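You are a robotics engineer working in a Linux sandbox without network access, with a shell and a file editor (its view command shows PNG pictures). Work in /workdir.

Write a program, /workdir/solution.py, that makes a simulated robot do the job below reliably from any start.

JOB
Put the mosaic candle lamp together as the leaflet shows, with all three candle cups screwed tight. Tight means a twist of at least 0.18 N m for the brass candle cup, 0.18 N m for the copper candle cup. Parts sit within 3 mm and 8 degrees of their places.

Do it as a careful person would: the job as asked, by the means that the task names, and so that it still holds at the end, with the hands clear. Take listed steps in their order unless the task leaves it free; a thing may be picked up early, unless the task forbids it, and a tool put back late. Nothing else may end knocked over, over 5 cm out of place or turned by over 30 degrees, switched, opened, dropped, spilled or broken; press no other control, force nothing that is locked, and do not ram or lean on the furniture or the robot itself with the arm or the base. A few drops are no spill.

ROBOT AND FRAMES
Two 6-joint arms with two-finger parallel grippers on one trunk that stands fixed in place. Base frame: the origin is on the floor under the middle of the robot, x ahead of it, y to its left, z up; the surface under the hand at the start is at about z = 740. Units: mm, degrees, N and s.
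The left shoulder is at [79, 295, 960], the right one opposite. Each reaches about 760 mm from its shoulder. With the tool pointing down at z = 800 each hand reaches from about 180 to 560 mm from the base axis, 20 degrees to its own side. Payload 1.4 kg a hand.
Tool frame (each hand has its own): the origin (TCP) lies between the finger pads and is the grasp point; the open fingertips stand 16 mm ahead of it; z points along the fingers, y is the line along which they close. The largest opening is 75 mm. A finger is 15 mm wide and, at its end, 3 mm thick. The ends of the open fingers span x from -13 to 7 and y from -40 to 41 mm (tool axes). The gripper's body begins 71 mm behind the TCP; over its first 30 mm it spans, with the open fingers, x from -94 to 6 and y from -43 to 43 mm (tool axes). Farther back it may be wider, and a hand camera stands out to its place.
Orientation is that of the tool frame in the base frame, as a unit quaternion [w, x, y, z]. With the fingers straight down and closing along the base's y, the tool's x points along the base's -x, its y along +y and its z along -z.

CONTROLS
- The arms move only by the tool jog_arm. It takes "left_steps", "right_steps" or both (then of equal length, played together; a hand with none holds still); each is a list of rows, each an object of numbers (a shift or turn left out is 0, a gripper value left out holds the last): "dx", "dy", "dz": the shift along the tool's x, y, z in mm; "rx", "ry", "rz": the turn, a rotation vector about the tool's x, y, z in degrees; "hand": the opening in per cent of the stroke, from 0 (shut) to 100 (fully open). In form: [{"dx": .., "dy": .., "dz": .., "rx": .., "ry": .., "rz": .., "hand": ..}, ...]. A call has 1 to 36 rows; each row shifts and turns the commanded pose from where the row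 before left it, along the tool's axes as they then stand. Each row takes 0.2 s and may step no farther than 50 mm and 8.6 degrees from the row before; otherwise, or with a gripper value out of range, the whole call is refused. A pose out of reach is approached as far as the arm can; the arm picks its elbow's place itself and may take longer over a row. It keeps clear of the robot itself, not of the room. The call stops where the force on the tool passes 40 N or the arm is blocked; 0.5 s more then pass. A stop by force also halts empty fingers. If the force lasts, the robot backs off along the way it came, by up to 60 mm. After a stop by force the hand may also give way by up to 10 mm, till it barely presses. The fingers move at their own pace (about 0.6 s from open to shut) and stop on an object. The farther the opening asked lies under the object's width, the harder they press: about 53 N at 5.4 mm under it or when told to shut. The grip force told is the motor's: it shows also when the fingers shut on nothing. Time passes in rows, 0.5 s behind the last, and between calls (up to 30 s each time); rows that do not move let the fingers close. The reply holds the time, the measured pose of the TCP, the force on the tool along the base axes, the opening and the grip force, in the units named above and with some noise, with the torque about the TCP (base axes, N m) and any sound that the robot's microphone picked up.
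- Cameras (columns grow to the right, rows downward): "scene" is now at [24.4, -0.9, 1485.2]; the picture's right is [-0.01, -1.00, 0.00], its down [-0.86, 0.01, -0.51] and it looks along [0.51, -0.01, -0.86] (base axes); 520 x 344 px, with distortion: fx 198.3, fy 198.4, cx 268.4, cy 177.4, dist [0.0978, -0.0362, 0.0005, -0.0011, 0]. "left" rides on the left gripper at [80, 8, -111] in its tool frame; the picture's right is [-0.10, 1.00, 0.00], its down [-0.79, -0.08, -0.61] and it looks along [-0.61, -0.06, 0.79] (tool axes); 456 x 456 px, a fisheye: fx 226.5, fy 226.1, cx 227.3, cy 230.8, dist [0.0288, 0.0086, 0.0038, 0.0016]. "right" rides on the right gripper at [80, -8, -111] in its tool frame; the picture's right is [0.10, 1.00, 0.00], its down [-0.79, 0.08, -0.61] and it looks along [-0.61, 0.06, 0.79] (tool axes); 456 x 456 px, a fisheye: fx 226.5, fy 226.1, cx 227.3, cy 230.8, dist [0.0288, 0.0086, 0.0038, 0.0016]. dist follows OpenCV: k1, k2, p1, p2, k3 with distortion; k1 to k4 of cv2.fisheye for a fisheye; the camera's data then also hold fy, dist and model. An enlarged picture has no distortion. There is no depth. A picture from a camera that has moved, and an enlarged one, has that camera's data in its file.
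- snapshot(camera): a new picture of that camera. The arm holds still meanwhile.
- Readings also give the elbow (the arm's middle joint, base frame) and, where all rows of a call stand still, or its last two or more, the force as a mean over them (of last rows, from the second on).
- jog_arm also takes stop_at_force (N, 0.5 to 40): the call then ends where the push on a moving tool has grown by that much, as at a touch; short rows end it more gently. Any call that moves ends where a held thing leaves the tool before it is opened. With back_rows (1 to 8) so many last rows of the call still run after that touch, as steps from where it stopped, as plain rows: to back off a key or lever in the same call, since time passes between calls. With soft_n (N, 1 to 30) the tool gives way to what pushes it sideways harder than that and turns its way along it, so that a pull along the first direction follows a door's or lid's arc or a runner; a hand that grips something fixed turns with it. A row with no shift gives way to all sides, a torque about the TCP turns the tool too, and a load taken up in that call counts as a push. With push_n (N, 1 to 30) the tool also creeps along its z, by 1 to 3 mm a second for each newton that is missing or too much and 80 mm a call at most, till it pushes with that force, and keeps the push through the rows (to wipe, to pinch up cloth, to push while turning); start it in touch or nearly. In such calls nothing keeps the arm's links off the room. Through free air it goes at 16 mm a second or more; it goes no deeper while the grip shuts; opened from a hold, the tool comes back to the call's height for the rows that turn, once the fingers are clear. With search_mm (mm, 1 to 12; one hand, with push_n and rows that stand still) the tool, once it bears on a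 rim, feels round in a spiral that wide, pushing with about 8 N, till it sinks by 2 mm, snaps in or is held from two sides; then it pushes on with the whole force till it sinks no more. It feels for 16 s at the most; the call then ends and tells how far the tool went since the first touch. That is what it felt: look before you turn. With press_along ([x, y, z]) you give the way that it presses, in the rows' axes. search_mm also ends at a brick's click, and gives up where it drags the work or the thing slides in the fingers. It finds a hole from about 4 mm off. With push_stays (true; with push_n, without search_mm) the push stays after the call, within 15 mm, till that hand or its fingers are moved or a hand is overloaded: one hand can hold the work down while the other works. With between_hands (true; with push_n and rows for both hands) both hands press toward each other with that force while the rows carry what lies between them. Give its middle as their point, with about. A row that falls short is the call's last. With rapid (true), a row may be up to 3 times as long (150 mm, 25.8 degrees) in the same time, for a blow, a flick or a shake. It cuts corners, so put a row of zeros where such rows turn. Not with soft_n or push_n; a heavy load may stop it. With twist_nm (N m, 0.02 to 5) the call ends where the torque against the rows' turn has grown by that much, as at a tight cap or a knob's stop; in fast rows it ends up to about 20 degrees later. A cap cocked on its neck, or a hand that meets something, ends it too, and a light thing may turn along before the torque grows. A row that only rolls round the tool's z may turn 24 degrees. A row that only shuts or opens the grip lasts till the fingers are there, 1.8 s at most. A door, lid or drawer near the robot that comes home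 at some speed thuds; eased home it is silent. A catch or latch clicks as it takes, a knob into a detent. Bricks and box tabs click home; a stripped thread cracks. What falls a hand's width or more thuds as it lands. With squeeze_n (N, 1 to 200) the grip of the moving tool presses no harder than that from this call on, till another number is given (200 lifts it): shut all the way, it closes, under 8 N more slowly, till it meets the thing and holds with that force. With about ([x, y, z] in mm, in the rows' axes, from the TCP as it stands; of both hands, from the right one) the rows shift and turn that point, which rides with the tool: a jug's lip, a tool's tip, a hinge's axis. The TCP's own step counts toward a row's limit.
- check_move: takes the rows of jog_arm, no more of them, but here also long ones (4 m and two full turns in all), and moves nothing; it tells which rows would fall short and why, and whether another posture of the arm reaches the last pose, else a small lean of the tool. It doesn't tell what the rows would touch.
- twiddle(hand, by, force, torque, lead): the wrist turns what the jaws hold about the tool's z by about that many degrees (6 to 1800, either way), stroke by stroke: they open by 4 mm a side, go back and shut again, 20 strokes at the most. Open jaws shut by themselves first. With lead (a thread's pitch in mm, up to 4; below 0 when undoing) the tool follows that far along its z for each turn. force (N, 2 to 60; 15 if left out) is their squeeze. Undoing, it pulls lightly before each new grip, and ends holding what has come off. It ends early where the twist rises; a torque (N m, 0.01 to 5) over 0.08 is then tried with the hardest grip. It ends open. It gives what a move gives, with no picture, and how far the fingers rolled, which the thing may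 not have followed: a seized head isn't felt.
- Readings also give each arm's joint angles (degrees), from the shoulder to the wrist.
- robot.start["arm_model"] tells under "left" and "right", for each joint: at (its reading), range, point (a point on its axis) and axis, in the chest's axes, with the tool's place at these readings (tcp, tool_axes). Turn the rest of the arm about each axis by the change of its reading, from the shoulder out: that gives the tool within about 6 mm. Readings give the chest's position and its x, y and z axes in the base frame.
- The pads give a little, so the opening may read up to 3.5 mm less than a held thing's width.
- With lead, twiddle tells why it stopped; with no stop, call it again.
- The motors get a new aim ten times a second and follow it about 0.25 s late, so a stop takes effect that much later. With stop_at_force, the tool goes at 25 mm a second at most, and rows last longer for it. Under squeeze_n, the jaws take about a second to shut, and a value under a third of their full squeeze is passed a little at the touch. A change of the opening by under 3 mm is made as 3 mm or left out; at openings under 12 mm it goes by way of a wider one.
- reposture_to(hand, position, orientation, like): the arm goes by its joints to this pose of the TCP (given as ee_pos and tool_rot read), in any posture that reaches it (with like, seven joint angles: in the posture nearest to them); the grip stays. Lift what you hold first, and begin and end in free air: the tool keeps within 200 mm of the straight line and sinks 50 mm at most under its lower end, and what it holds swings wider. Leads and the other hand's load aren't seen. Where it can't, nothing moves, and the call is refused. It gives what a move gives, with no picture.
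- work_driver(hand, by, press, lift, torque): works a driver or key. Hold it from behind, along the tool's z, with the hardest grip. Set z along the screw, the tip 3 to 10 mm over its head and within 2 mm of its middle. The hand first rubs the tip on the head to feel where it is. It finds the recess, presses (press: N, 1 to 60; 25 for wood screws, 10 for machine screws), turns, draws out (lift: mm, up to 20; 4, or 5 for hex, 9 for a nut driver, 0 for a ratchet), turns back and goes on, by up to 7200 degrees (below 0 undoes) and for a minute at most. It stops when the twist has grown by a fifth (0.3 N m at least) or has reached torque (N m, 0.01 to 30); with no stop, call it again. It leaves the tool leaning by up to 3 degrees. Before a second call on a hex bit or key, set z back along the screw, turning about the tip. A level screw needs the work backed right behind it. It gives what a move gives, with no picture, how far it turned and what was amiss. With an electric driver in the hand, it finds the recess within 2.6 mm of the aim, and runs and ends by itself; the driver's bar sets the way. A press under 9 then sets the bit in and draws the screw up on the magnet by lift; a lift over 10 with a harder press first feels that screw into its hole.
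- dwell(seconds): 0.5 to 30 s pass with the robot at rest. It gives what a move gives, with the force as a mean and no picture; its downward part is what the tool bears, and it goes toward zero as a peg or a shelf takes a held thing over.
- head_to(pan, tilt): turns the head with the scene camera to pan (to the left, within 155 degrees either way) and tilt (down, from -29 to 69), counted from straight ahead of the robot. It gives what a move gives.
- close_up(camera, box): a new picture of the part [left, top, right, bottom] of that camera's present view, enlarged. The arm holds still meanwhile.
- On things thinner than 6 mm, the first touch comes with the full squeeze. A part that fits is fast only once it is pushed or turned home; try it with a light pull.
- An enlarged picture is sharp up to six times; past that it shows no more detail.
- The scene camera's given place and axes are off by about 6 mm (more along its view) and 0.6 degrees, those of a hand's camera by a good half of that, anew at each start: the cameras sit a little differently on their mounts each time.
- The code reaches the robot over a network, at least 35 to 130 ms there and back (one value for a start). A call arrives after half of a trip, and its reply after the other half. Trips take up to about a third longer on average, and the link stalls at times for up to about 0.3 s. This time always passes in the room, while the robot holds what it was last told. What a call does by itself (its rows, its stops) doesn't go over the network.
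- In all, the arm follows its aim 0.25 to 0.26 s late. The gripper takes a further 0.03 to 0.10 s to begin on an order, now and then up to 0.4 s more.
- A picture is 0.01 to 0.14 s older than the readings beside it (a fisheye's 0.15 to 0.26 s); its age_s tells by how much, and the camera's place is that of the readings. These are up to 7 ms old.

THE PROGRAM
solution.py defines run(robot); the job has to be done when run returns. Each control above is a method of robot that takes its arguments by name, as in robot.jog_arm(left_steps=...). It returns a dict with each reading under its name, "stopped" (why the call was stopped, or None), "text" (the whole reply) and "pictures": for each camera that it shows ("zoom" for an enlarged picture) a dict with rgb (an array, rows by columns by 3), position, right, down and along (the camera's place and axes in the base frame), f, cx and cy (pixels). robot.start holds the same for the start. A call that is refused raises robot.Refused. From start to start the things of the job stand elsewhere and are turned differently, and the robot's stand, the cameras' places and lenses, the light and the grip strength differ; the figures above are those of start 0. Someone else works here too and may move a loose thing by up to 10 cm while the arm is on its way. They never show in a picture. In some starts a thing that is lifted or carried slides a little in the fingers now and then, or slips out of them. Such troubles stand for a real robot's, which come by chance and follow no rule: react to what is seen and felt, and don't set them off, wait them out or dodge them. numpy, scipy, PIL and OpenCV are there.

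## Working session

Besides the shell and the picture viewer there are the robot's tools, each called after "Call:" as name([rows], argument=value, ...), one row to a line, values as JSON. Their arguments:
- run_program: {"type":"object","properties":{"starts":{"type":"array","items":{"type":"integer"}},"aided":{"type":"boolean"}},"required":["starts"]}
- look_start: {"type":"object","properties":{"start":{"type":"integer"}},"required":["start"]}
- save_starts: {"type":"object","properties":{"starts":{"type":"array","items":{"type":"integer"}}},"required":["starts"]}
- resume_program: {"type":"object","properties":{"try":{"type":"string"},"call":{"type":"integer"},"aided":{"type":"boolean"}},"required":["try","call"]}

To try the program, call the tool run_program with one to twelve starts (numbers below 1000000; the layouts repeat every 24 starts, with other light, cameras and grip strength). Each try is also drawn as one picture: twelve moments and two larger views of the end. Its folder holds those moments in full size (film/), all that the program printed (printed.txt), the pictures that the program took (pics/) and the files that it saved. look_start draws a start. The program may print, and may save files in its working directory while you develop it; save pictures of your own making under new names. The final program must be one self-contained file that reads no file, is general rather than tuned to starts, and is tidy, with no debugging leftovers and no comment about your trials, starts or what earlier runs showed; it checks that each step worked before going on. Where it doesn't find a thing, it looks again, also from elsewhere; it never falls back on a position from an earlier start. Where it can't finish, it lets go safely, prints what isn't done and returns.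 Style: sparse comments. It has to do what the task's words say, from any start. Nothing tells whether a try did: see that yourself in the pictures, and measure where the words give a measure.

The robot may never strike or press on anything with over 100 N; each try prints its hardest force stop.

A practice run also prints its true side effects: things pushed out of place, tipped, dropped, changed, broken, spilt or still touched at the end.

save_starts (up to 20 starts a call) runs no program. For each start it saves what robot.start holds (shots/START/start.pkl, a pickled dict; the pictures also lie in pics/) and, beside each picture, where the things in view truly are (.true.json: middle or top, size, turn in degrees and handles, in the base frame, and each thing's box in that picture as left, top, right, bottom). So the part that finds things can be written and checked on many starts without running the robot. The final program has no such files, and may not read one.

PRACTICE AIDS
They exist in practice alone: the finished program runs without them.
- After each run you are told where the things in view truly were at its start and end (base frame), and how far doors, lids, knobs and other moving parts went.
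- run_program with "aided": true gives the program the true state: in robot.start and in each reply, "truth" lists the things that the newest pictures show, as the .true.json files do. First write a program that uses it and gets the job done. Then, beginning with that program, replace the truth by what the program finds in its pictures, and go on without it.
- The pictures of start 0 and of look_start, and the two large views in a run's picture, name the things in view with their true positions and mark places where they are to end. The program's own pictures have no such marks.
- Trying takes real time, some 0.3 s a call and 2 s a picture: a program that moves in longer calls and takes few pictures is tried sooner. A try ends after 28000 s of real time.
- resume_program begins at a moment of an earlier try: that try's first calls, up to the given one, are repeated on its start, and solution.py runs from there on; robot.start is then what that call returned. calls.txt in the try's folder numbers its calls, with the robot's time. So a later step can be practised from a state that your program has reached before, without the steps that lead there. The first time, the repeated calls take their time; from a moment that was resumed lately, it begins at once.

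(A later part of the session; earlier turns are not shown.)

```bash
cd /workdir && cat src/62_scan.py src/65_space.py
```

```text
# ---------------------------------------------------------------- finding things on the table

CHART_TOP, CHART_SIZE = np.array([950.0, 760]), np.array([800, 1520])


def disc(r):
    return cv2.getStructuringElement(cv2.MORPH_ELLIPSE, (2 * r + 1,) * 2)


def morph(mask, how, kernel):
    return cv2.morphologyEx(mask.astype(np.uint8), how, kernel) > 0


def on_table(rows, columns):
    return np.stack(np.broadcast_arrays(CHART_TOP[0] - rows, CHART_TOP[1] - columns, TABLE), -1)


class Chart(View):
    """Views from one place, redrawn as if the camera looked straight down, at a pixel a millimetre."""

    def __init__(self, views):
        first, eye = views[0], views[0].eye
        coarse = on_table(*np.indices(CHART_SIZE // 4) * 4 + 1.5)
        steep = norm(coarse[..., :2] - eye[:2], axis=-1) < 1.5 * (eye[2] - TABLE)
        rgb, self.valid = np.zeros((*CHART_SIZE, 3), np.uint8), np.zeros(CHART_SIZE, bool)
        for view in views:
            seen = steep.copy()
            seen[steep] = view.shows(coarse[steep], 3)
            seen = cv2.resize(seen.astype(np.float32), None, fx=4, fy=4) > .8
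            rgb[seen] = sample(view.rgb, cv2.resize(view.project(coarse), None, fx=4, fy=4))[seen]
            self.valid |= seen
        cy, cx = CHART_TOP - eye[:2]
        super().__init__(dict(rgb=rgb, position=eye, right=-EY, down=-EX, along=-EZ, f=eye[2] - TABLE, cx=cx, cy=cy), screens=first.screens)
        mount = inv(first.T) @ self.T
        self.slot, self.model = first.slot, lambda x: first.model(x) @ mount
        self.read_colours()

    def read_colours(self):
        """Tint is redness, greenness and brightness against the bare table near by."""
        logs = np.log(cv2.GaussianBlur(self.rgb.astype(np.float32), (0, 0), .8) + 6)
        tint = logs @ np.array([[1, 0, -1], [-.5, 1, -.5], [.33, .33, .33]], np.float32).T
        inner = np.s_[150:720:3, 230:1290:3]
        if self.valid[inner].any():
            tint -= np.median(tint[inner][self.valid[inner]], axis=0)
        bare = (self.valid & (np.abs(tint) < [.2, .08, .6]).all(-1))[::4, ::4, None].astype(np.float32)
        ground = cv2.GaussianBlur(np.dstack([tint[::4, ::4] * bare, bare]), (0, 0), 10)
        self.tint = tint - cv2.resize(ground[..., :3] / (ground[..., 3:] + .01), None, fx=4, fy=4)
        a, b, light = self.tint.transpose(2, 0, 1)
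        dark = 1 - light.clip(max=0)
        solid = (a / .2 / dark) ** 2 + (b / .09 / dark) ** 2 + (light.clip(0) / .35) ** 2 > 1
        solid = morph(morph(solid & self.valid, cv2.MORPH_CLOSE, disc(2)), cv2.MORPH_OPEN, disc(2))
        _, labels, stats, _ = cv2.connectedComponentsWithStats((~solid).astype(np.uint8))
        self.solid = solid | (stats[:, cv2.CC_STAT_AREA] < 1500)[labels]

    def draw(self, bodies, mask=None, corner=(0, 0)):
        """Adds what the bodies cover to the mask."""
        mask = np.zeros(CHART_SIZE, np.uint8) if mask is None else mask
        for shape, T in bodies:
            for piece in shape.pieces:
                X = apply(T, piece)
                X[:, 2] = X[:, 2].clip(max=self.eye[2] - 15)
                cv2.fillConvexPoly(mask, cv2.convexHull(np.round((self.project(X) - corner) * 8).astype(np.int32)), 1, shift=3)
        return mask

    def table_top(self):
        _, labels, stats, _ = cv2.connectedComponentsWithStats(morph(self.valid & ~self.solid, cv2.MORPH_OPEN, disc(20)).astype(np.uint8))
        bare = labels == 1 + stats[1:, cv2.CC_STAT_AREA].argmax()
        top = cv2.fillConvexPoly(np.zeros(CHART_SIZE, np.uint8), cv2.convexHull(cv2.findNonZero(bare.astype(np.uint8))), 1)
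        return morph(top, cv2.MORPH_ERODE, disc(6))

    def leaflet(self, top):
        """The standing leaflet, as a wall on its front edge."""
        paper = self.solid & top & (np.abs(self.tint[..., :2] - [.3, .02]) < [.3, .09]).all(-1) & (self.tint[..., 2] > 0)
        paper = morph(morph(paper, cv2.MORPH_CLOSE, disc(12)), cv2.MORPH_OPEN, np.ones((35, 35), np.uint8))
        outlines = cv2.findContours(paper.astype(np.uint8), cv2.RETR_EXTERNAL, cv2.CHAIN_APPROX_NONE)[0]
        if not outlines:
            return []
        X = on_table(*max(outlines, key=cv2.contourArea)[:, 0, ::-1].T)
        depths = [(apply(spin(2, -a), X)[:, 0], a) for a in rad(np.arange(-20, 20.1, .5))]
        turn = spin(2, max(depths, key=lambda each: (each[0] < each[0].min() + 6).sum())[1])
        X = apply(inv(turn), X)
        front = X[X[:, 0] < X[:, 0].min() + 30]
        outward = 90 * np.sign(front[:, 1].mean())
        low, high = front.min(0) + [0, min(outward, 0), 0], front.max(0) + [150, max(outward, 0), 300]
        return [(Block((low - high) / 2 * [1, 1, 0], (high - low) / 2 * [1, 1, 2]), turn @ pose([*(low + high)[:2] / 2, TABLE]))]


# Redness and greenness of the paints.
TINTS = {"brass": (1.1, .21), "copper": (1.1, -.05), "white": (.33, .02), "painted": (-.22, .15), "blue": (.1, -.02), "red": (.85, -.14)}
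# Angles at which a part can rest, the usual one first.
PITCHES = {"foot": (0,), "bar": (0,), "bell": (0, 114, 180), "ball": (0, 90, 180), "column": (0, 90), "pan": (0, 180),
           "cup": (88, 0, 180), "candle": (0, 90), "shade": (0, 90, 180)}


@functools.cache
def resting(kind, pitch):
    T = spin(1, rad(pitch)) @ up(-HEIGHT[kind] / 2)
    return up(-min(apply(T @ offset, piece)[:, 2].min() for shape, offset in SHAPES[kind] for piece in shape.pieces)) @ T


def placements(chart, evidence, blob, kind, colour):
    """Ways in which a part could account for a blob, with their scores."""
    rows, columns = blob
    spot, out = on_table(rows.mean(), columns.mean()), []
    for rank, pitch in enumerate(PITCHES[kind]):
        seat = resting(kind, pitch)
        scale = 1 - (apply(seat, [0, 0, min(HEIGHT[kind] / 2, 12 if kind == "foot" else 99)])[2]) / chart.f
        start = pose([*(chart.eye + (spot - chart.eye) * scale)[:2], TABLE])
        for yaw in range(0, 180, 5 if kind == "bar" else 15 if pitch % 180 else 180):
            T = start @ spin(2, rad(yaw)) @ seat
            bodies = solids(kind, T)[:1 if kind == "foot" else None]
            U = chart.project(np.vstack([apply(P, box_corners(shape.low, shape.high)) for shape, P in bodies]).clip(max=chart.eye + [1e4, 1e4, -15]))
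            corner, size = U.min(0).astype(int) - 8, np.ptp(U, axis=0).astype(int) + 16
            if size.max() > 400:
                break
            shape = chart.draw(bodies, np.zeros(size[::-1], np.uint8), corner)
            if not len(rows) / (30 if len(rows) > 6000 else 8) < shape.sum() < 2.2 * len(rows):
                break
            ring = cv2.dilate(shape, disc(7)) - cv2.dilate(shape, disc(3))
            rx, ry = np.ptp(columns) // 2, np.ptp(rows) // 2
            window = np.ix_(np.arange(corner[1] - ry, corner[1] + size[1] + ry).clip(0, CHART_SIZE[0] - 1),
                            np.arange(corner[0] - rx, corner[0] + size[0] + rx).clip(0, CHART_SIZE[1] - 1))
            e, solid = evidence[window], (evidence[window] > 0).astype(np.float32)
            total = lambda image, mask: cv2.matchTemplate(image, mask.astype(np.float32), cv2.TM_CCORR)
            a, b = (total(chart.tint[..., k][window] * solid, shape) / (total(solid, shape) + 1) - TINTS[colour][k] for k in (0, 1))
            score = total(e, shape) / shape.sum() - total(solid, ring) / ring.sum() - (np.hypot(a / .3, b / .08) - 1).clip(0) / 2
            i, j = np.unravel_index(score.argmax(), score.shape)
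            if score[i, j] < -.1 and kind != "bar":
                break
            out.append((score[i, j] - .2 * (rank > 0), pose([(ry - i) * scale, (rx - j) * scale, 0]) @ T @ inv(seat), seat))
    return sorted(out, key=lambda each: -each[0])


def find(chart, region, wanted, known):
    """Looks for the wanted parts (kind, colour) in the region; known bodies are passed over."""
    wanted, known, found, rated = list(wanted), list(known), [], {}
    while wanted:
        open_ = region & chart.valid & ~morph(chart.draw(known), cv2.MORPH_DILATE, disc(3))
        evidence = np.where(chart.solid, 1, -1).astype(np.float32) * open_
        count, labels, stats, _ = cv2.connectedComponentsWithStats(morph(evidence > 0, cv2.MORPH_OPEN, disc(3)).astype(np.uint8))
        guesses = []
        for k in np.flatnonzero((stats[:, cv2.CC_STAT_AREA] > 200) & (stats[:, cv2.CC_STAT_AREA] < 60000)):
            key = tuple(stats[k])
            if key not in rated:
                blob = np.nonzero(labels == k)
                rated[key] = [guess for part in set(wanted) for guess in confirmed(chart, placements(chart, evidence, blob, *part), part, known)]
            guesses += [guess for guess in rated[key] if guess[1] in wanted]
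        score, part, base, seat = max(guesses, key=lambda guess: guess[0], default=(0,) * 4)
        if score < .9:
            break
        wanted.remove(part)
        found.append((part, base, seat, score))
        known += solids(part[0], base @ seat)
    return found


def confirmed(chart, guesses, part, known):
    """Scores the best placements by their edges too."""
    for score, base, seat in guesses[:2]:
        if score > .3:
            for turn in (0, np.pi) if abs(seat[2, 2]) < .9 else (0,):
                T = base @ spin(2, turn)
                fit = Fit([chart], solids(part[0], T @ seat), T[:3, 3], (2, 2, .01, 1e-4, 1e-4, .1), fixed=known)
                yield score + fit.match, part, fit.M @ T, seat


PARTS = [("foot", "brass"), ("bell", "brass"), ("ball", "painted"), ("bar", "brass"), ("column", "brass"), *[("pan", "brass")] * 3,
         *[("cup", "brass")] * 2, ("cup", "copper"), *[("candle", "white")] * 3, *[("shade", "blue")] * 2, ("shade", "red")]


# ---------------------------------------------------------------- free space

# Upright blocks with rounded corners: x, half length, half width, corner radius, bottom, top.
BLOCKS = {
    "foot": [(0, 0, 0, 72, 0, 12), (0, 0, 0, 66, 12, 17), (0, 0, 0, 50, 17, 25), (0, 0, 0, 22, 25, 32), (0, 4, 4, 0, 32, 114), (0, 0, 0, 4, 114, 173)],
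    "bell": [(0, 0, 0, 21.8, 0, 15), (0, 0, 0, 16, 15, 26)],
    "ball": [(0, 0, 0, 25, 0, 38), (0, 0, 0, 19, 38, 44)],
    "bar": [(0, 95, 7.5, 0, 0, 12), (0, 15, 16, 0, 0, 12), *[(x, 0, 0, r, 0, top) for x in (-95, 95) for r, top in ((16, 12), (4, 25))]],
    "column": [(0, 0, 0, 14, 0, 45)],
    "pan": [(0, 0, 0, 30, 0, 12)],
    "cup": [(0, 0, 0, 14, 0, 34)],
    "candle": [(0, 0, 0, 9.2, 0, 45)],
    "shade": [(0, 0, 0, 30, 0, 62), (0, 0, 0, 26, 62, 80)],
}
# The robot's platform, shoulders and mast: x, y, heading, half length, half width, corner radius, bottom, top.
ROBOT_BODY = np.array([(0, 0, 0, 180, 450, 5, 600, 862), (60, 300, 0, 0, 0, 80, 840, 1030), (60, -300, 0, 0, 0, 80, 840, 1030),
                       (-60, 0, 0, 0, 0, 70, 840, 1500)], float)


def parking(side):
    return pose([230, 480 * side, 1050]) @ aimed(rad(45 * side), rad(20))


def parked(side):
    return 170, 420 * side, 0, 0, 0, 130, 1020, 1400


def blocks(kind, T, pad=0):
    if T[2, 2] > .9:
        rows = [(*apply(T, [x, 0, 0])[:2], heading(T[:3, 0]), a, b, r, T[2, 3] + z0, T[2, 3] + z1) for x, a, b, r, z0, z1 in BLOCKS[kind]]
    else:
        low, high = EXTENT[kind]
        middle, half = apply(T, (low + high) / 2), (high - low) / 2
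        turn = heading(T[:3, 2 if abs(T[2, 2]) < .7 and kind != "bar" else 0])
        a, b, c = np.abs(spin(2, -turn)[:3, :3] @ T[:3, :3]) @ half
        rows = [(*middle[:2], turn, a, b, 0, middle[2] - c, middle[2] + c)]
    return np.array(rows, float) + [0, 0, 0, 0, 0, pad, -pad, pad]


def skin(kind):
    """Points on a part's outside, as spheres (x, y, z, radius)."""
    out = []
    for x, a, b, r, z0, z1 in BLOCKS[kind]:
        if r:
            turn = np.linspace(0, 2 * np.pi, int(r * .45) + 4, endpoint=False)
            ring = np.c_[x + r * np.cos(turn), r * np.sin(turn)]
        else:
            ring = [(x + u, v) for u in np.linspace(-a, a, int(a / 7) + 2) for v in (-b, b)]
        out += [(*p, z, 0) for p in ring for z in np.linspace(z0, z1, int((z1 - z0) / 25) + 2)]
    return np.array(out, float)


def finger_spheres():
    out = []
    for z in (14.5, 9, 2, -6, -16, -28, -42, -54, -64):
        back = np.interp(-z, [-16, 0, 42, 60], [-6, -14, -50, -94])
        r = np.interp(-z, [-16, 8, 70], [3, 7, 27]) / 2
        for x in np.linspace(7 - min(r, 6), back + min(r, 6), int((7 - back) / (9 - z / 6)) + 2):
            out += [(x, y, z, min(r, 6)) for y in {min(r, 6), 2 * r - min(r, 6)}]
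    return np.array(out)


SKIN = {kind: skin(kind) for kind in BLOCKS}
FINGER_SPHERES = finger_spheres()
PALM_SPHERES = np.array(
    [(x, y, -78, 8) for x in np.linspace(-88, 0, 7) for y in np.linspace(-38, 38, 6)]
    + [(x, y, -92, 12) for x in (-84, -44, -4) for y in (-33, 0, 33)]
    + [(-44, 0, -118, 34), (-44, 0, -180, 72), (86, -6, -120, 14.5), (86, 6, -120, 14.5)]
    + [(x, 0, -128, 8) for x in range(-5, 80, 12)], float)


def hand_spheres(opening):
    finger = FINGER_SPHERES + [0, opening / 2, 0, 0]
    return np.vstack([finger, finger * [1, -1, 1, 1], PALM_SPHERES])


def carried(spheres, T):
    X = apply(T, spheres[:, :3])
    return np.concatenate([X, np.broadcast_to(spheres[:, 3:], X.shape[:-1] + (1,))], -1)


def forearm(side, q):
    elbow, wrist = (F[:, None, :3, 3] for F in frames(side, q)[2:4])
    X = elbow + (wrist - elbow) * np.linspace(0, 1, 5)[:, None]
    return np.concatenate([X, X[..., :1] * 0 + 55], -1)


def gaps(S, rows, far=40):
    """Least distance from each set of spheres to each block, up to far."""
    out, shape = np.full((len(S), len(rows)), float(far)), S.shape[:2]
    x, y, z, size = np.ascontiguousarray(S.reshape(-1, 4).T, np.float32)
    low, owner = z - size, np.repeat(np.arange(shape[0]), shape[1])
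    for k, (cx, cy, turn, a, b, r, z0, z1) in enumerate(rows):
        i = np.flatnonzero(low < z1 + far)
        i = i[np.maximum(np.abs(x[i] - cx), np.abs(y[i] - cy)) - size[i] < a + b + r + far]
        if len(i):
            dx, dy, c, s = x[i] - cx, y[i] - cy, np.cos(turn), np.sin(turn)
            u, v = np.abs(dx * c + dy * s) - a, np.abs(dy * c - dx * s) - b
            flat = np.hypot(u.clip(0), v.clip(0)) + np.maximum(u, v).clip(max=0) - r
            high = np.maximum(z0 - z[i], z[i] - z1)
            np.minimum.at(out[:, k], owner[i], np.hypot(flat.clip(0), high.clip(0)) + np.maximum(flat, high).clip(max=0) - size[i])
    return out


def clearance(S, rows, far=40):
    return gaps(S, rows, far).min(1, initial=far)


def over_table(S):
    return (S[..., 2] - S[..., 3]).min(-1) - TABLE
```

```bash
cd /workdir && cat src/70_plan.py
```

```text
# ---------------------------------------------------------------- choosing grips and places

NEVER = 1e3
TRAIL = 150.0  # a towed bar swings about a point this far behind the hand
TURNS = spin(2, rad(np.arange(0, 360, 10.0)))
TURNS_LYING = rad([-110, -50, 0, 50, 110, 180])
# The leaflet's steps: part, colour, side of the lamp, height of its seat, height of what it has to pass over.
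STEPS = [("bell", "brass", 0, 32, 173), ("ball", "painted", 0, 58, 173), ("bar", "brass", 0, 102, 173), ("column", "brass", 0, 114, 173),
         ("pan", "brass", 1, 114, 127), ("pan", "brass", -1, 114, 127), ("pan", "brass", 0, 159, 173),
         ("cup", "brass", 1, 118, 127), ("cup", "brass", -1, 118, 127), ("cup", "copper", 0, 163, 173),
         ("candle", "white", 1, 134, 152), ("candle", "white", -1, 134, 152), ("candle", "white", 0, 179, 197),
         ("shade", "blue", 1, 118, 182), ("shade", "blue", -1, 118, 182), ("shade", "red", 0, 163, 227)]
# Per kind: height on the part, the point along the finger that meets it, and the width there.
HOLDS = {
    "foot": [(60, 0, 8), (90, 0, 8), (104, 0, 8)],
    "bell": [(5, 11, 43)],
    "ball": [(22, 0, 50), (24, 10, 50)],
    "bar": [(6, 11, 32)],
    "column": [(22, 0, 28), (40, 9, 28)],
    "pan": [(7, 11, 59.5)],
    "cup": [(22, 8, 27)],
    "candle": [(32, 9, 18), (35, 12, 18)],
    "shade": [(39, 0, 60), (76, 9, 45)],
}
# Tilts of the hand with which a part may go onto the lamp: least, best, most.
FITTING_TILT = {"bell": (-30, -22, -15), "ball": (-30, -20, -10), "bar": (-15, -5, 0), "column": (-10, 5, 30), "pan": (-15, 0, 35),
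                "candle": (-15, 0, 42), "shade": (-10, 10, 60)}


class Grip:
    """A way of holding a part: T is the tool's pose in the part's frame."""

    def __init__(self, T, width, cost=0.0, fitting=NEVER, spare=14):
        self.T, self.width, self.cost, self.fitting = T, width, cost, fitting
        self.opening, self.key = min(width + spare, STROKE), T.round(1).tobytes()


class Move:
    """One carrying of a part: hold is the tool's pose on the part, place the tool's pose at the end,
    goal the part's."""

    def __init__(self, cost, arm, grip, hold, place, goal, final=False):
        self.cost, self.arm, self.grip, self.hold, self.place, self.goal, self.final = cost, arm, grip, hold, place, goal, final


def pinch(height, tilt, depth, middle=1):
    return up(height) @ aimed(0, rad(tilt)) @ pose([-middle, 0, -depth])


def off_floor(T, floor=2):
    return up(max(0, floor - (apply(T, FINGER_SPHERES[:, :3])[:, 2] - FINGER_SPHERES[:, 3]).min())) @ T


def grips(kind):
    out = [Grip(pinch(27, 0, 0, 0), 28, 0, 0)] if kind == "cup" else []
    low, best, high = FITTING_TILT.get(kind, (0, 0, -1))
    for k, (height, depth, width) in enumerate(HOLDS[kind]):
        for tilt in {best, -30, -15, 0, 15, 30, 42, 50, 56, 61, 66, 72}:
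            fitting = abs(tilt - best) / 25 if k == 0 and low <= tilt <= high else NEVER
            out.append(Grip(off_floor(pinch(height, tilt, depth)), width, k + abs(tilt) / 100, fitting))
    return out


def lying_grips(kind):
    if kind in ("bar", "pan"):
        return []
    height, _, width = HOLDS[kind][0]
    depth, length = 12 if kind == "candle" else 8, HEIGHT[kind]
    out = [Grip(pinch(height, way * tilt, depth), width, abs(tilt - 90) / 200, spare=20)
           for tilt in (140, 125, 110, 90, 70, 55, 48, 44, 40) for way in (1, -1)]
    out += [Grip(pinch(length / 2 + way * (length / 2 - 8), tilt - way * 90, 11), width, 2, spare=26) for tilt in (46, 52, 55, 58) for way in (1, -1)]
    if kind == "cup":
        ends = up(length / 2) @ spin(1, -np.pi / 2)
        out += [Grip(ends @ spin(2, turn) @ pinch(0, tilt, depth), length, 1.5) for tilt in (0, 25, 45, 54) for turn in rad([-90, 90])]
    return out


def towing_grips():
    """Grips on the bar's +x end: by the disc, or else by the stud."""
    end = pose([ARM_REACH, 0, 0])
    return [Grip(end @ spin(2, rad(turn + flip)) @ off_floor(pinch(6, tilt, 11)), 32, abs(turn) / 60)
            for turn in (-30, -15, 0, 15, 30) for flip in (0, 180) for tilt in (15, 30, 42, 50)] + [
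        Grip(end @ turn @ off_floor(pinch(19, tilt, 11), 14), 8, 2) for turn in TURNS[::2] for tilt in (30, 42, 50, 56)]


def likenesses(kind, T):
    """Poses that a part at T may be taken to have, and what each costs."""
    if kind == "bar":
        return T @ TURNS[::18], np.zeros(2)
    if abs(T[2, 2]) > .9:
        return T @ TURNS, np.abs(wrap(np.arange(0, 360, 10), 90)) / 30 * (kind == "foot")
    return T @ spin(2, heading(T[2, :2])) @ TURNS[::18], np.zeros(2)


def effort(arm, tools, opening, rows, lifts, care=1):
    """Cost of having the tool at each of these poses and at these heights above them."""
    cost, hand = np.full(len(tools), NEVER), hand_spheres(opening)
    poses = up(np.array(lifts, float))[:, None] @ tools
    ok = np.flatnonzero(joints(arm.side, poses)[1].min(0) > -12)
    ok = ok[over_table(carried(hand, tools[ok])) > 1] if len(ok) else ok
    if len(ok):
        q, room = arm.solve(poses[:, ok])
        room = room.min(0)
        ok, q, room = ok[room > 0], q[:, room > 0], room[room > 0]
    if len(ok):
        S = np.concatenate([carried(hand, poses[:, ok].reshape(-1, 4, 4)), forearm(arm.side, q.reshape(-1, 6))], 1)
        clear = clearance(S, np.vstack([rows, parked(-arm.side)]), 16).reshape(len(lifts), -1).min(0)
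        cost[ok] = np.where(clear > 0, care * 25 / (np.minimum(room, 30) + 3) + 12 / (clear.clip(0) + 2), NEVER)
    return cost


def lifts_for(kind):
    return np.linspace(0, 140 if kind == "foot" else 100, 4)


def across(T):
    """The foot's pose, counted so that its x is the one of its four directions that runs most nearly left."""
    return T @ spin(2, np.pi / 2 + wrap(heading(T[:3, 0]), np.pi / 2) - heading(T[:3, 0]))


def lamp_room(T):
    """The floor space that the finished lamp takes."""
    return np.array([(*T[:2, 3], heading(across(T)[:3, 0]), a, 0, r, TABLE, 1000) for a, r in ((0, 76), (ARM_REACH, 36))])


def lamp_blocks(T):
    return np.vstack([blocks("foot", T, 5)] + [blocks(kind, across(T) @ pose([side * ARM_REACH, 0, z]), 5) for kind, _, side, z, _ in STEPS])


def awkwardness(T):
    return ((T[0, 3] - 288) / 25) ** 2 + (T[1, 3] / 40) ** 2 + (deg(wrap(heading(T[:3, 0]), np.pi / 2)) / 22) ** 2


def hand_space(tools):
    """Blocks round a hand at these poses, to keep other things out of."""
    return np.array([(*apply(T, X)[:2], 0, 0, 0, r, TABLE, 1000) for T in tools for X, r in (([0, 0, 0], 35), ([-44, 0, -90], 65), ([86, 0, -120], 25))])


class Planner:
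    """Knows what is where, and finds ways through it."""

    def __init__(self, rig):
        self.rig, self.things, self.walls, self.foot, self.site = rig, [], [], None, None

    def loose(self):
        return [thing for thing in self.things if thing.carrier is None and not thing.fitted and thing is not self.foot]

    def lamp(self):
        return [thing for thing in self.things if thing.fitted]

    def rows(self, skip=(), close=()):
        rows = [ROBOT_BODY] + [[(*T[:2, 3], heading(T[:3, 0]), *shape.high[:2], 12, TABLE, TABLE + shape.high[2])] for shape, T in self.walls]
        rows += [blocks(thing.kind, thing.T, 1 if thing in close else 5) for thing in self.things
                 if thing not in skip and not isinstance(thing.carrier, Arm)]
        return np.vstack(rows)

    def touched(self, S, things):
        return [thing for thing in things if clearance(S, blocks(thing.kind, thing.T, 5), 10).min() < 4]

    def ways(self, thing):
        return grips(thing.kind) + ([] if thing.T[2, 2] > .9 and thing.carrier is None else lying_grips(thing.kind))

    def holds(self, kind, T, ways, rows, wanted=True, entry=None, askew=(0,)):
        """Per arm and grip, the cost of holding a part at T and the best tool pose for it."""
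        rows = np.vstack([rows, blocks(kind, T, 1)])
        lifts = np.linspace(0, entry, 5) if entry else lifts_for(kind)
        poses, extra = likenesses(kind, T)
        extra, turns = np.add.outer(np.abs(askew) / 4, extra).ravel(), spin(2, rad(askew))[:, None]
        costs, best = np.full((2, len(ways)), NEVER), np.zeros((2, len(ways), 4, 4))
        for a, g in np.argwhere(np.broadcast_to(wanted, costs.shape)):
            tools = poses @ ways[g].T
            pads = pose(apply(tools, [[0, 0, 9]])[:, 0])
            tools = (pads @ turns @ inv(pads) @ tools).reshape(-1, 4, 4)
            cost = effort(self.rig.arms[a], tools, ways[g].opening, rows, lifts, 2 if entry else 1) + extra
            costs[a, g], best[a, g] = cost.min(), tools[cost.argmin()]
        return costs, best

    def spots(self, thing, keep_out):
        """Free places for a part, well within reach and spread out."""
        turns = TURNS[:18:3] if thing.kind == "bar" else TURNS[:1]
        grid = np.stack(np.meshgrid(np.arange(240, 570, 20), np.arange(-460, 470, 20), TABLE), -1).reshape(-1, 3)
        poses = (pose(grid)[:, None] @ turns).reshape(-1, 4, 4)
        room = clearance(carried(SKIN[thing.kind], poses), np.vstack([self.rows([thing]), lamp_room(self.site), *keep_out]), 60)
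        away = norm(np.abs(poses[:, :2, 3]) - [340, 230], axis=1)
        out = []
        for k in np.argsort(away / 5 - room):
            if room[k] > 14 and all(norm(poses[k, :2, 3] - T[:2, 3]) > 65 for T in out):
                out.append(poses[k])
        out = out[:26]
        for pitch in PITCHES[thing.kind][::-1] if thing.T[2, 2] < .9 else ():
            if pitch % 180:
                out += [T @ spin(2, heading(shoulder(np.sign(T[1, 3])) - T[:3, 3]) + turn) @ resting(thing.kind, pitch)
                        for T in out[:5] for turn in TURNS_LYING]
        return out

    def carry(self, thing, target=None, entry=None, keep_out=()):
        """The next move that brings a part to the target on the lamp, maybe by way of the table.
        Without a target the part is only got out of the way."""
        kind, ways, rows, moves = thing.kind, self.ways(thing), self.rows([thing], self.lamp() if thing.raised else ()), []
        if thing.carrier is None:
            straight = self.holds(kind, thing.T, ways, rows)
            skew = self.holds(kind, thing.T, ways, rows, askew=(0, -10, 10, -20, 20)) if abs(thing.T[2, 2]) < .9 else straight
        else:
            ways.append(Grip(inv(thing.seat), thing.carrier.gap + 2))
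            costs = np.full((2, len(ways)), NEVER)
            costs[self.rig.arms.index(thing.carrier), -1] = 0
            straight = skew = costs, np.broadcast_to(thing.carrier.tool, costs.shape + (4, 4))
        toll, last = np.array([(grip.cost + 4, grip.fitting) for grip in ways]).T

        def offer(costs, places, goal, final=False):
            here, picks = straight if goal[2, 2] > .9 else skew
            here = here + [[3 * thing.grips_tried[arm.name, grip.key] for grip in ways] for arm in self.rig.arms]
            a, g = np.unravel_index((here + costs).argmin(), costs.shape)
            moves.append(Move((here + costs)[a, g], self.rig.arms[a], ways[g], inv(thing.T) @ picks[a, g], places[a, g], goal, final))

        if target is None:
            rows = np.vstack([rows, lamp_blocks(self.site)])
        else:
            fits, places = self.holds(kind, target, ways, self.rows([thing], self.lamp()), last < NEVER, entry)
            last = last + fits
            offer(toll + last, places, target, True)
        spots = [] if skew[0].min() >= NEVER or moves and moves[0].cost < last.min() + 13 else self.spots(thing, keep_out)
        if spots:
            wanted = ((skew[0] < NEVER) | (last < NEVER)).any(0) | (thing.T[2, 2] < .9)
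            there, places = map(np.array, zip(*[self.holds(kind, T, ways, rows, wanted) for T in spots]))
            finish = (there + toll + last).min((1, 2)) + [NEVER * (T[2, 2] < .9) for T in spots]
            legs = (there[:, None] + there + toll).min((2, 3))
            for _ in range(2):
                finish = np.minimum(finish, (legs + finish).min(1))
            for k, T in enumerate(spots):
                offer(there[k] + toll + min(finish[k], 200 if thing.carrier else NEVER), places[k], T)
        best = min(moves, key=lambda move: move.cost, default=None)
        return best if best and best.cost < NEVER else None

    def crowding(self, thing):
        """The fewest neighbours that keep the hands from a part, and the space that has to be cleared."""
        others, ways = [other for other in self.loose() if other is not thing], self.ways(thing)
        costs, tools = self.holds(thing.kind, thing.T, ways, self.rows(self.loose()), askew=(0, -20, 20) if abs(thing.T[2, 2]) < .9 else (0,))
        options = []
        for a, g in np.argwhere(costs < NEVER):
            found = self.touched(carried(hand_spheres(ways[g].opening), up(lifts_for(thing.kind)) @ tools[a, g]), others)
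            options.append((costs[a, g] + 4 * len(found), found, hand_space([tools[a, g]])))
        return min(options, key=lambda option: option[0], default=(0, [], None))[1:]

    def trapped(self):
        """Parts that could not be reached any more once the lamp stands."""
        rows = np.vstack([self.rows(self.things), lamp_blocks(self.site)])
        return [thing for thing in self.loose() if norm((thing.T - self.site)[:2, 3]) < 240 and thing.kind != "bar"
                and self.holds(thing.kind, thing.T, self.ways(thing), rows)[0].min() > 6]

    def drag(self, thing, ways, paths, costs):
        """The best way to slide a part along one of the paths, the things in its way, and the space it needs."""
        kind, loose, lifts = thing.kind, [other for other in self.loose() if other is not thing], lifts_for(thing.kind)
        fixed, start = self.rows([thing, *loose]), paths[0][0]
        poses, extra = likenesses(kind, start) if kind == "foot" else (start[None], 0)
        starts = []
        for arm, grip in itertools.product(self.rig.arms, ways):
            cost = effort(arm, poses @ grip.T, grip.opening, np.vstack([fixed, blocks(kind, start)]), lifts) + extra + grip.cost
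            starts += [(cost[k], arm, grip, inv(start) @ poses[k] @ grip.T) for k in np.argsort(cost)[:3] if cost[k] < NEVER]
        starts = sorted(starts, key=lambda each: each[0])[:14]
        spaces = [np.vstack([blocks(kind, T)[0] + [0, 0, 0, 0, 0, 9 * (kind == "bar"), 0, 0] for T in path]
                            + ([lamp_room(path[-1])] if kind == "foot" else [])) for path in paths]
        skins = [carried(SKIN[other.kind], other.T[None]) for other in loose]
        blockers = [{other for other, S in zip(loose, skins) if clearance(S, space, 30)[0] < 16} for space in spaces]
        best = (NEVER, None, [], None)
        for k in np.argsort([cost + 4 * len(found) for cost, found in zip(costs, blockers)]) if starts else ():
            if costs[k] + 4 * len(blockers[k]) + starts[0][0] + 2 > best[0]:
                break
            clear = clearance(carried(SKIN[kind], paths[k]), fixed)
            for cost, arm, grip, hold in starts if clear.min() >= min(5, clear[0]) else ():
                tools = paths[k] @ hold
                cost += costs[k] + effort(arm, tools[-1:], grip.opening, fixed, lifts)[0]
                if cost < best[0] and effort(arm, tools[1:-1:2], grip.width, fixed, [0]).max() < NEVER:
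                    S = carried(hand_spheres(grip.opening), np.vstack([tools, up(lifts) @ tools[0], up(lifts) @ tools[-1]]))
                    found = blockers[k] | set(self.touched(S, loose))
                    if cost + 4 * len(found) < best[0]:
                        move = Move(cost, arm, grip, inv(thing.T) @ tools[0], tools[1:], paths[k][-1] @ inv(start) @ thing.T)
                        best = (cost + 4 * len(found), move, [other for other in loose if other in found], np.vstack([spaces[k], hand_space(tools)]))
        return best

    def drag_foot(self):
        """Plans to slide the foot to where both arms can work on the lamp from above."""
        T = self.foot.T
        goals = [pose([x, y, TABLE]) @ spin(2, heading(T[:3, 0]) + rad(turn))
                 for x in (270, 290, 310, 330) for y in range(-60, 61, 30) for turn in range(-45, 46, 15)]
        paths = [between(T, goal, np.linspace(0, 1, 12)) for goal in goals]
        return self.drag(self.foot, grips("foot"), paths, [awkwardness(goal) for goal in goals])[1:]

    def drag_bar(self, bar):
        """Plans to tow the bar by one end to where a hand can get at its middle."""
        ways, plans = grips("bar"), []
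        holds = np.array([turn @ grip.T for grip in ways for turn in TURNS[::18]])
        tolls = np.repeat([5 * (grip.fitting >= NEVER) + grip.cost for grip in ways], 2)
        for start in bar.T @ TURNS[::18]:
            paths, costs = [], []
            for angle, length in itertools.product(rad(np.arange(-105, 106, 15)), range(60, 330, 40)):
                pulled = np.linspace(0, length, 12)
                turned = angle - 2 * np.arctan(np.tan(angle / 2) * np.exp(-pulled / TRAIL))
                path = start @ pose(np.outer(pulled, [np.cos(angle), np.sin(angle), 0]) + EX * ARM_REACH) @ spin(2, turned) @ pose(-EX * ARM_REACH)
                tools = up(np.array([[0], [100]])) @ path[-1] @ holds
                room = np.max([joints(arm.side, tools)[1].min(0) for arm in self.rig.arms], 0)
                cost = np.where(room > 8, 25 / room.clip(8, 30) + tolls, NEVER).min()
                if cost < NEVER and clearance(carried(SKIN["bar"], path[-1:]), lamp_room(self.site))[0] > 15:
                    paths.append(path)
                    costs.append(cost + length / 100)
            plans += [self.drag(bar, towing_grips(), paths, costs)] if paths else []
        return min(plans, key=lambda plan: plan[0], default=(0, None, [], None))[1:]

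    def route(self, arm, goal, opening):
        """Joint angles through which the arm gets to the goal, well over everything on the table."""
        rows = np.vstack([self.rows(), parked(-arm.side), (500, 0, 0, 900, 900, 0, TABLE, TABLE + (80 if self.things else 175))])
        spheres = hand_spheres(opening)
        if arm.load:
            spheres = np.vstack([spheres, carried(SKIN[arm.load.kind], arm.load.seat)])

        def clear(a, b):
            q = np.linspace(a, b, int(deg(np.abs(b - a).max()) / 2.5) + 2)
            tools = true_tool(arm.side, q, arm.errors)
            return clearance(np.concatenate([carried(spheres, tools), forearm(arm.side, q)], 1), rows, 16).min()

        folds = [rad([0, -back, back * fold, 0, 0, 0]) for back in (5, 10, 17, 25, 35, 50) for fold in (0, .6, 1.2)]
        ends = []
        for q in (arm.q, goal):
            raised, room = arm.solve(pose([[out, 0, z] for z in (0, 30, 70) for out in (0, 40)][1:]) @ true_tool(arm.side, q, arm.errors))
            least = min(clear(q, q) - 1.5, 12)
            vias = [via for via in (*(q + folds), *raised[room > 0]) if (via > Q_LOW).all() and clear(q, via) >= least]
            ends.append([(0, q, least)] + [(norm(via - q), via, 12) for via in vias])
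        pairs = sorted(itertools.product(*ends), key=lambda pair: pair[0][0] + pair[1][0])
        for floor in (6, 0):
            for (_, a, least_a), (_, b, least_b) in pairs:
                if clear(a, b) >= max(min(least_a, least_b), floor):
                    return [a, b, goal]
        raise Trouble(f"no free way for the {arm.name} arm")
```

```bash
cd /workdir && cat src/80_bench.py src/85_hands.py
```

```text
# ---------------------------------------------------------------- keeping track of the things

GOOD_MATCH = .38
PLATFORM = (Block((-180, -450, 600), (172, 450, 850)), HERE)


class Bench(Planner):
    """Moves the arms about in free air and keeps the places of the things up to date."""

    def __init__(self, rig):
        super().__init__(rig)
        self.missing = [Thing(rig.belief, *part) for part in PARTS]
        self.foot, self.top, self.alarms, self.stale = self.missing[0], None, [], True

    def others(self, *skip):
        return self.walls + [body for thing in self.things if thing not in skip for body in thing.bodies]

    def travel(self, arm, T, opening=None):
        q, room = arm.solve(T)
        if room < -3:
            raise Trouble(f"the {arm.name} arm cannot reach there")
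        if arm.sweep(self.route(arm, q, max(arm.gap, opening or 0)), opening=opening):
            raise Trouble(f"the {arm.name} arm met something")

    def park(self, arm):
        if arm.miss(parking(arm.side)) > 70:
            self.travel(arm, parking(arm.side))

    def use(self, arm):
        self.park(self.rig.arms[arm.side > 0])

    def lose(self, thing):
        self.things.remove(thing)
        self.missing.append(thing)
        thing.carrier, thing.fitted, self.stale = None, False, True

    def gather(self, chart, region):
        """Looks for the missing parts in a chart."""
        wanted = [(thing.kind, thing.colour) for thing in self.missing]
        for part, base, seat, _ in find(chart, region, wanted, [PLATFORM, *self.others()]):
            thing = next(thing for thing in self.missing if (thing.kind, thing.colour) == part)
            thing.put(base, seat, 12)
            fit = Sighting([chart], thing, thing.bodies, thing.middle, self.others())
            if fit.match > .3 and fit.surprise < 2:
                fit.accept()
            self.missing.remove(thing)
            self.things.append(thing)

    def survey(self):
        """Charts the table with the head camera, and with the hands' where that is not enough."""
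        head = self.rig.head
        for arm in self.rig.arms:
            self.park(arm)
        wide = head.turn(0, 58)
        chart = Chart([head.close_up(apply(wide.T, np.array([[u - .3, v - .198, 1], [u + .3, v + .198, 1]]) * 800))
                       for v in (-.195, .185) for u in (-.575, 0, .575)])
        if self.top is None:
            self.top = chart.table_top()
            self.walls = chart.leaflet(self.top)
        for thing in self.loose() + [thing for thing in self.things if thing is self.foot and len(self.lamp()) < 2]:
            shown = chart.draw(thing.bodies) > 0
            if (chart.draw(self.others(thing))[shown] > 0).mean() < .4:
                fit = Sighting([chart], thing, thing.bodies, thing.middle, self.others(thing))
                if fit.match < .3 or chart.solid[shown].mean() < .5:
                    self.lose(thing)
        self.gather(chart, self.top)
        for y, x, tilt in ((230, 480, 20), (-230, 480, 20), (380, 330, -5), (-380, 330, -5), (150, 330, -5), (-150, 330, -5), (150, 600, 45), (-150, 600, 45)):
            arm, T = self.rig.arms[y < 0], pose([x, y, 1030]) @ aimed(0, rad(tilt))
            if self.missing and effort(arm, T[None], 60, self.rows(), [0])[0] < NEVER:
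                self.use(arm)
                self.travel(arm, T)
                self.gather(Chart([arm.snapshot()]), self.top)
        self.stale = False

    def glance(self, arm, spot):
        """Makes sure that nothing unknown lies near the spot."""
        chart = Chart([arm.snapshot()])
        known = morph(chart.draw([PLATFORM, *self.others()]), cv2.MORPH_DILATE, disc(14))
        X = on_table(*np.nonzero(morph(chart.solid & self.top & ~known, cv2.MORPH_OPEN, disc(5))))
        near = norm(X[:, :2] - spot[:2], axis=1) < 170
        for alarm in self.alarms:
            near &= norm(X - alarm, axis=1) > 25
        if near.any():
            self.alarms += list(X[near][::max(1, near.sum() // 20)])
            self.stale = True
            raise Trouble("something has been moved")

    def look(self, arm, thing, riders=(), frame=None, pivot=None, tries=2):
        """Takes a close look at a thing and what rides on it, and gives its pose as seen."""
        group = [thing, *riders]
        frame, pivot = (thing.corners(), thing.middle) if frame is None else (frame, pivot)
        for attempt in range(tries):
            if attempt:
                thing.loosen(7)
            search = min(3 + 3 * np.sqrt(np.diag(thing.spread(arm.blind_view(), pivot)[1])[:3].max()), 32)
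            view = arm.close_up((frame[:, None] + box_corners(-search, search)).reshape(-1, 3))
            fit = Sighting([view], thing, [body for each in group for body in each.bodies], pivot, self.others(*group), search)
            if fit.match > GOOD_MATCH and fit.count > 40 and fit.surprise < 5:
                return fit.accept()
        return None

    def sight(self, arm, thing):
        """As look, for a thing that has to be there."""
        seen = self.look(arm, thing)
        if seen is None:
            if not thing.fitted:
                self.lose(thing)
            raise Trouble(f"the {thing} is not where it was")
        return seen

    def facing_right(self, arm, thing):
        """Checks which end of a lying part is which, and puts that right."""
        view = arm.close_up(thing.corners(8))
        flips = [nudge(np.r_[np.zeros(5), turn], thing.middle) @ thing.T for turn in (0, np.pi)]
        fits = [Fit([view], solids(thing.kind, T), thing.middle, (4, 4, 1, .01, .01, .2), 8, self.others(thing)) for T in flips]
        wrong = fits[1].match > max(fits[0].match, GOOD_MATCH)
        if wrong:
            thing.put(fits[1].M @ flips[1] @ inv(thing.seat), thing.seat)
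        return not wrong

    def in_hand(self, arm):
        """Measures how the load sits between the fingers; tells whether it was seen there."""
        thing, tool = arm.load, arm.tool
        axes, pads = np.kron(np.eye(2), tool[:3, :3]), apply(tool, [0, 0, 6])
        turns = [np.zeros(3), *(rad(a) * tool[:3, 1] for a in (-40, -20, 20, 40)), *(rad(a) * EZ for a in (-18, 18))]
        for slide, count in ((3, 1), (10, len(turns))) if arm.gap > 4 else ():
            view = arm.close_up(thing.corners(slide + 2))
            doubt = axes @ np.diag(np.square([slide, 1.5, slide, slide / 100, slide / 50, slide / 100])) @ axes.T
            fit = max((Fit([view], solids(thing.kind, nudge(np.r_[0, 0, 0, turn], pads) @ thing.T), pads, doubt, slide + 1)
                       for turn in turns[:count]), key=lambda fit: fit.match)
            if fit.match > GOOD_MATCH + .1 * (count == 1):
                thing.seat = inv(tool) @ fit.M @ fit.bodies[0][1]
                return True
        return False

    def square_rod(self):
        """Measures how the square part of the rod is turned."""
        foot, belief = self.foot, self.rig.belief
        for arm, yaws in itertools.product(self.nearest_arms(foot), (range(-30, 31, 15), (-75, -60, 60, 75), (-120, -90, 90, 120))):
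            if self.viewpoint([arm], foot, yaws, [15, 30, 45, 60], [120, 160, 200, 240]):
                self.sight(arm, foot)
                view = arm.close_up(apply(foot.T, box_corners([-12, -12, 85], [12, 12, 140])))
                fits = [Fit([view], solids("foot", foot.T @ turn)[1:], foot.middle, (1, 1, .01, .003, .003, .15), 2, self.others(foot))
                        for turn in spin(2, rad(np.arange(0, 90, 10)))]
                match, turn = np.array([(fit.match, heading((fit.M @ fit.bodies[0][1])[:3, 0])) for fit in fits]).T
                best = match.argmax()
                belief.reset(foot.slot[2:], turn[best], .01)
                if match[best] > match[np.abs(wrap(turn - turn[best], np.pi / 2)) > .08].max(initial=.5) + .08:
                    return

    def nearest_arms(self, thing):
        return sorted(self.rig.arms, key=lambda arm: norm(thing.middle - shoulder(arm.side)))

    def viewpoint(self, arms, thing, yaws, tilts, heights):
        """Takes the first of the arms that can get there to a safe pose from which its camera shows the thing."""
        poses = np.array([pose([*thing.middle[:2], thing.T[2, 3] + height]) @ spin(2, rad(yaw)) @ pose([back, 0, 0]) @ aimed(0, rad(tilt))
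                          for yaw in yaws for tilt in tilts for height in heights
                          for back in [100 - (height + 100) * np.tan(rad(min(tilt + 25, 55)))]])
        for arm in arms:
            costs = effort(arm, poses, 60, self.rows() + [0, 0, 0, 0, 0, 20, 0, 20], [0], 2)
            if costs.min() < NEVER:
                self.use(arm)
                self.travel(arm, poses[costs.argmin()], 60)
                return arm
        return None

    def calibrate(self, arm):
        """Looks at a few things from several postures, to learn how arm and camera are off."""
        marks = sorted((thing for thing in self.loose() if thing.kind not in ("cup", "bar")),
                       key=lambda thing: norm(thing.middle[:2] - [430, 250 * arm.side]))
        for yaw, tilt in ((0, 0), (-80, -22), (80, -22), (0, 45), (80, 20), (-80, 20)):
            if any(self.viewpoint([arm], mark, [yaw - 15, yaw, yaw + 15], [tilt], [150, 190]) for mark in marks[:4]):
                if not yaw and not tilt:
                    Fingers(arm).learn(arm)
                view = arm.blind_view()
                shown = [thing for thing in marks if view.shows(thing.corners(10), 50).all()]
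                for thing in sorted(shown, key=lambda thing: norm(thing.middle - view.eye))[:3]:
                    if self.look(arm, thing) is None:
                        marks.remove(thing)
                        self.lose(thing)


# ---------------------------------------------------------------- picking up, setting down and sliding

SQUEEZE = {"shade": 25, "candle": 15}


def righted(tool, thing, goal):
    """The tool pose, near the planned one, that brings the held part to the goal."""
    T, axis = tool @ thing.seat, goal[:3, 2]
    if abs(axis[2]) < .9:
        axis = apply(spin(2, heading(T[:3, 2]) - heading(axis)), axis)
    turn = nudge(np.r_[np.zeros(3), swing(T[:3, 2], axis)], np.zeros(3))
    if thing.kind == "bar":
        turn = spin(2, wrap(heading(goal[:3, 0]) - heading((turn @ T)[:3, 0]), np.pi)) @ turn
    middle = [0, 0, HEIGHT[thing.kind] / 2]
    return pose(apply(goal, middle) - apply(turn @ T, middle)) @ turn @ tool


class Hands(Bench):
    def hover(self, arm, T, opening):
        """Goes to a pose from which the hand will work straight down, and notes the way back."""
        self.travel(arm, T, None if arm.load else opening)
        arm.way_out = T[2, 3], opening

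    def go(self, arm, T):
        if arm.line(T, rest=2):
            raise Trouble(f"the {arm.name} hand met something")
        arm.settle(T, 3, 2)

    def rise(self, arm):
        T = arm.tool
        if arm.way_out[0] - T[2, 3] > 8:
            arm.shift(T, up(arm.way_out[0] - T[2, 3]) @ T, pace=14, rest=2)
        arm.way_out = 0, arm.way_out[1]

    def let_go(self, arm):
        arm.fingers(arm.way_out[1], rest=3)
        arm.load = None
        self.rise(arm)

    def roomy(self, thing, move, tool):
        rows = self.rows([thing], self.things)
        return effort(move.arm, tool[None], move.grip.opening, rows, [0, 25])[0] < NEVER

    def take(self, thing, move):
        """Closes the hand on a part."""
        arm, grip, lift = move.arm, move.grip, lifts_for(thing.kind)[-1]
        lying = abs(thing.T[2, 2]) < .9
        thing.grips_tried[arm.name, grip.key] += 1
        self.use(arm)
        self.hover(arm, up(lift) @ thing.T @ move.hold, grip.opening)
        if lying and not self.facing_right(arm, thing):
            raise Trouble(f"the {thing} lies the other way round")
        seen = self.sight(arm, thing)
        self.glance(arm, thing.middle)
        if not self.roomy(thing, move, thing.T @ move.hold):
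            raise Trouble(f"there is less room round the {thing} than it seemed")
        above = thing.corners()[:, 2].max() + 24 - (seen @ move.hold)[2, 3]
        for height in [above] * int(above < lift - 15) + [10]:
            self.go(arm, up(height) @ seen @ move.hold)
            seen = self.sight(arm, thing)
        arm.settle(up(8) @ seen @ move.hold, 2)
        if arm.lower(seen @ move.hold, 4) > 5:
            raise Trouble(f"the hand does not get down to the {thing}")
        arm.slack = inv(arm.read) @ arm.aim
        arm.fingers(0, squeeze_n=SQUEEZE.get(thing.kind, 200), rest=4)
        if not grip.width - 7 < arm.gap < grip.width + (9 if lying else 3):
            thing.loosen(4)
            raise Trouble(f"the hand missed the {thing}")
        arm.width = arm.gap
        return seen

    def pick(self, thing, move):
        arm, seen = move.arm, self.take(thing, move)
        seat = inv(arm.tool) @ seen
        thing.carrier, thing.seat, arm.load = arm, pose(-apply(seat, [0, 0, HEIGHT[thing.kind] / 2]) * EY) @ seat, thing
        self.rise(arm)
        self.check_load(arm)

    def check_load(self, arm):
        thing = arm.load
        if not self.in_hand(arm):
            raise Trouble(f"the {thing} has slipped")

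    def placing(self, thing, move, goal):
        place = righted(move.place, thing, goal)
        if not self.roomy(thing, move, up(2) @ place):
            raise Trouble(f"the {thing} sits badly in the hand")
        return place

    def set_down(self, thing, move):
        arm, goal = move.arm, move.goal
        self.hover(arm, up(100) @ self.placing(thing, move, goal), move.grip.opening)
        self.glance(arm, goal[:3, 3])
        self.check_load(arm)
        self.go(arm, up(18) @ self.placing(thing, move, goal))
        self.check_load(arm)
        place = self.placing(thing, move, goal)
        arm.settle(up(14) @ place, 1.5)
        if arm.lower(up(-6) @ place) > 12:
            raise Trouble(f"something is in the way of the {thing}")
        seat = resting(thing.kind, min(PITCHES[thing.kind], key=lambda pitch: abs(pitch - lean(goal))))
        thing.put(pose(thing.middle) @ spin(2, heading(thing.T[:3, 0 if goal[2, 2] > .9 else 2])), seat)
        self.let_go(arm)
        self.sight(arm, thing)

    def unload(self, arm):
        """Frees a hand after a step has gone wrong."""
        thing = arm.load
        if thing is None:
            return self.let_go(arm) if arm.way_out[0] else None
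        self.rise(arm)
        if not self.in_hand(arm):
            arm.load = None
            return self.lose(thing)
        move = self.carry(thing)
        if move is None:
            raise Trouble(f"no place to put the {thing} down")
        self.set_down(thing, move)

    def slide(self, thing, move):
        """Drags a heavy part over the table. The hand bears most of the foot's weight, or it would tip."""
        self.take(thing, move)
        arm, at = move.arm, move.arm.tool
        seat, level, share = inv(at) @ thing.T, at[2, 3], 13 if thing is self.foot else 0
        path = [T for a, b in zip([at, *move.place], move.place) for T in between(a, b, [.5, 1])]
        try:
            for T in [at] * 5 + path + path[-1:] * 4:
                rise = arm.tool[2, 3] - level
                ease = np.clip((arm.reading("wrist_force")[2] + share) / 2, -3, np.clip(6 - rise, 0, 4)) if share else 0
                start = between(up(level - at[2, 3]) @ at, up(-rise) @ arm.tool, .3)
                if arm.shift(start, up(level + ease - T[2, 3]) @ T, pace=7, rest=0) or arm.miss(T) > 60 or arm.gap < arm.width - 5:
                    raise Trouble(f"the {thing} does not slide")
                at = T
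        finally:
            flat = pose(((arm.tool - at) @ seat)[:3, 3] * [1, 1, 0]) @ at
            arm.play(between(arm.aim, arm.reading_at(flat) @ arm.slack, np.linspace(.125, 1, 8)), rest=2)
            thing.put(arm.tool @ seat, doubt=4)
            self.let_go(arm)
        self.sight(arm, thing)
```

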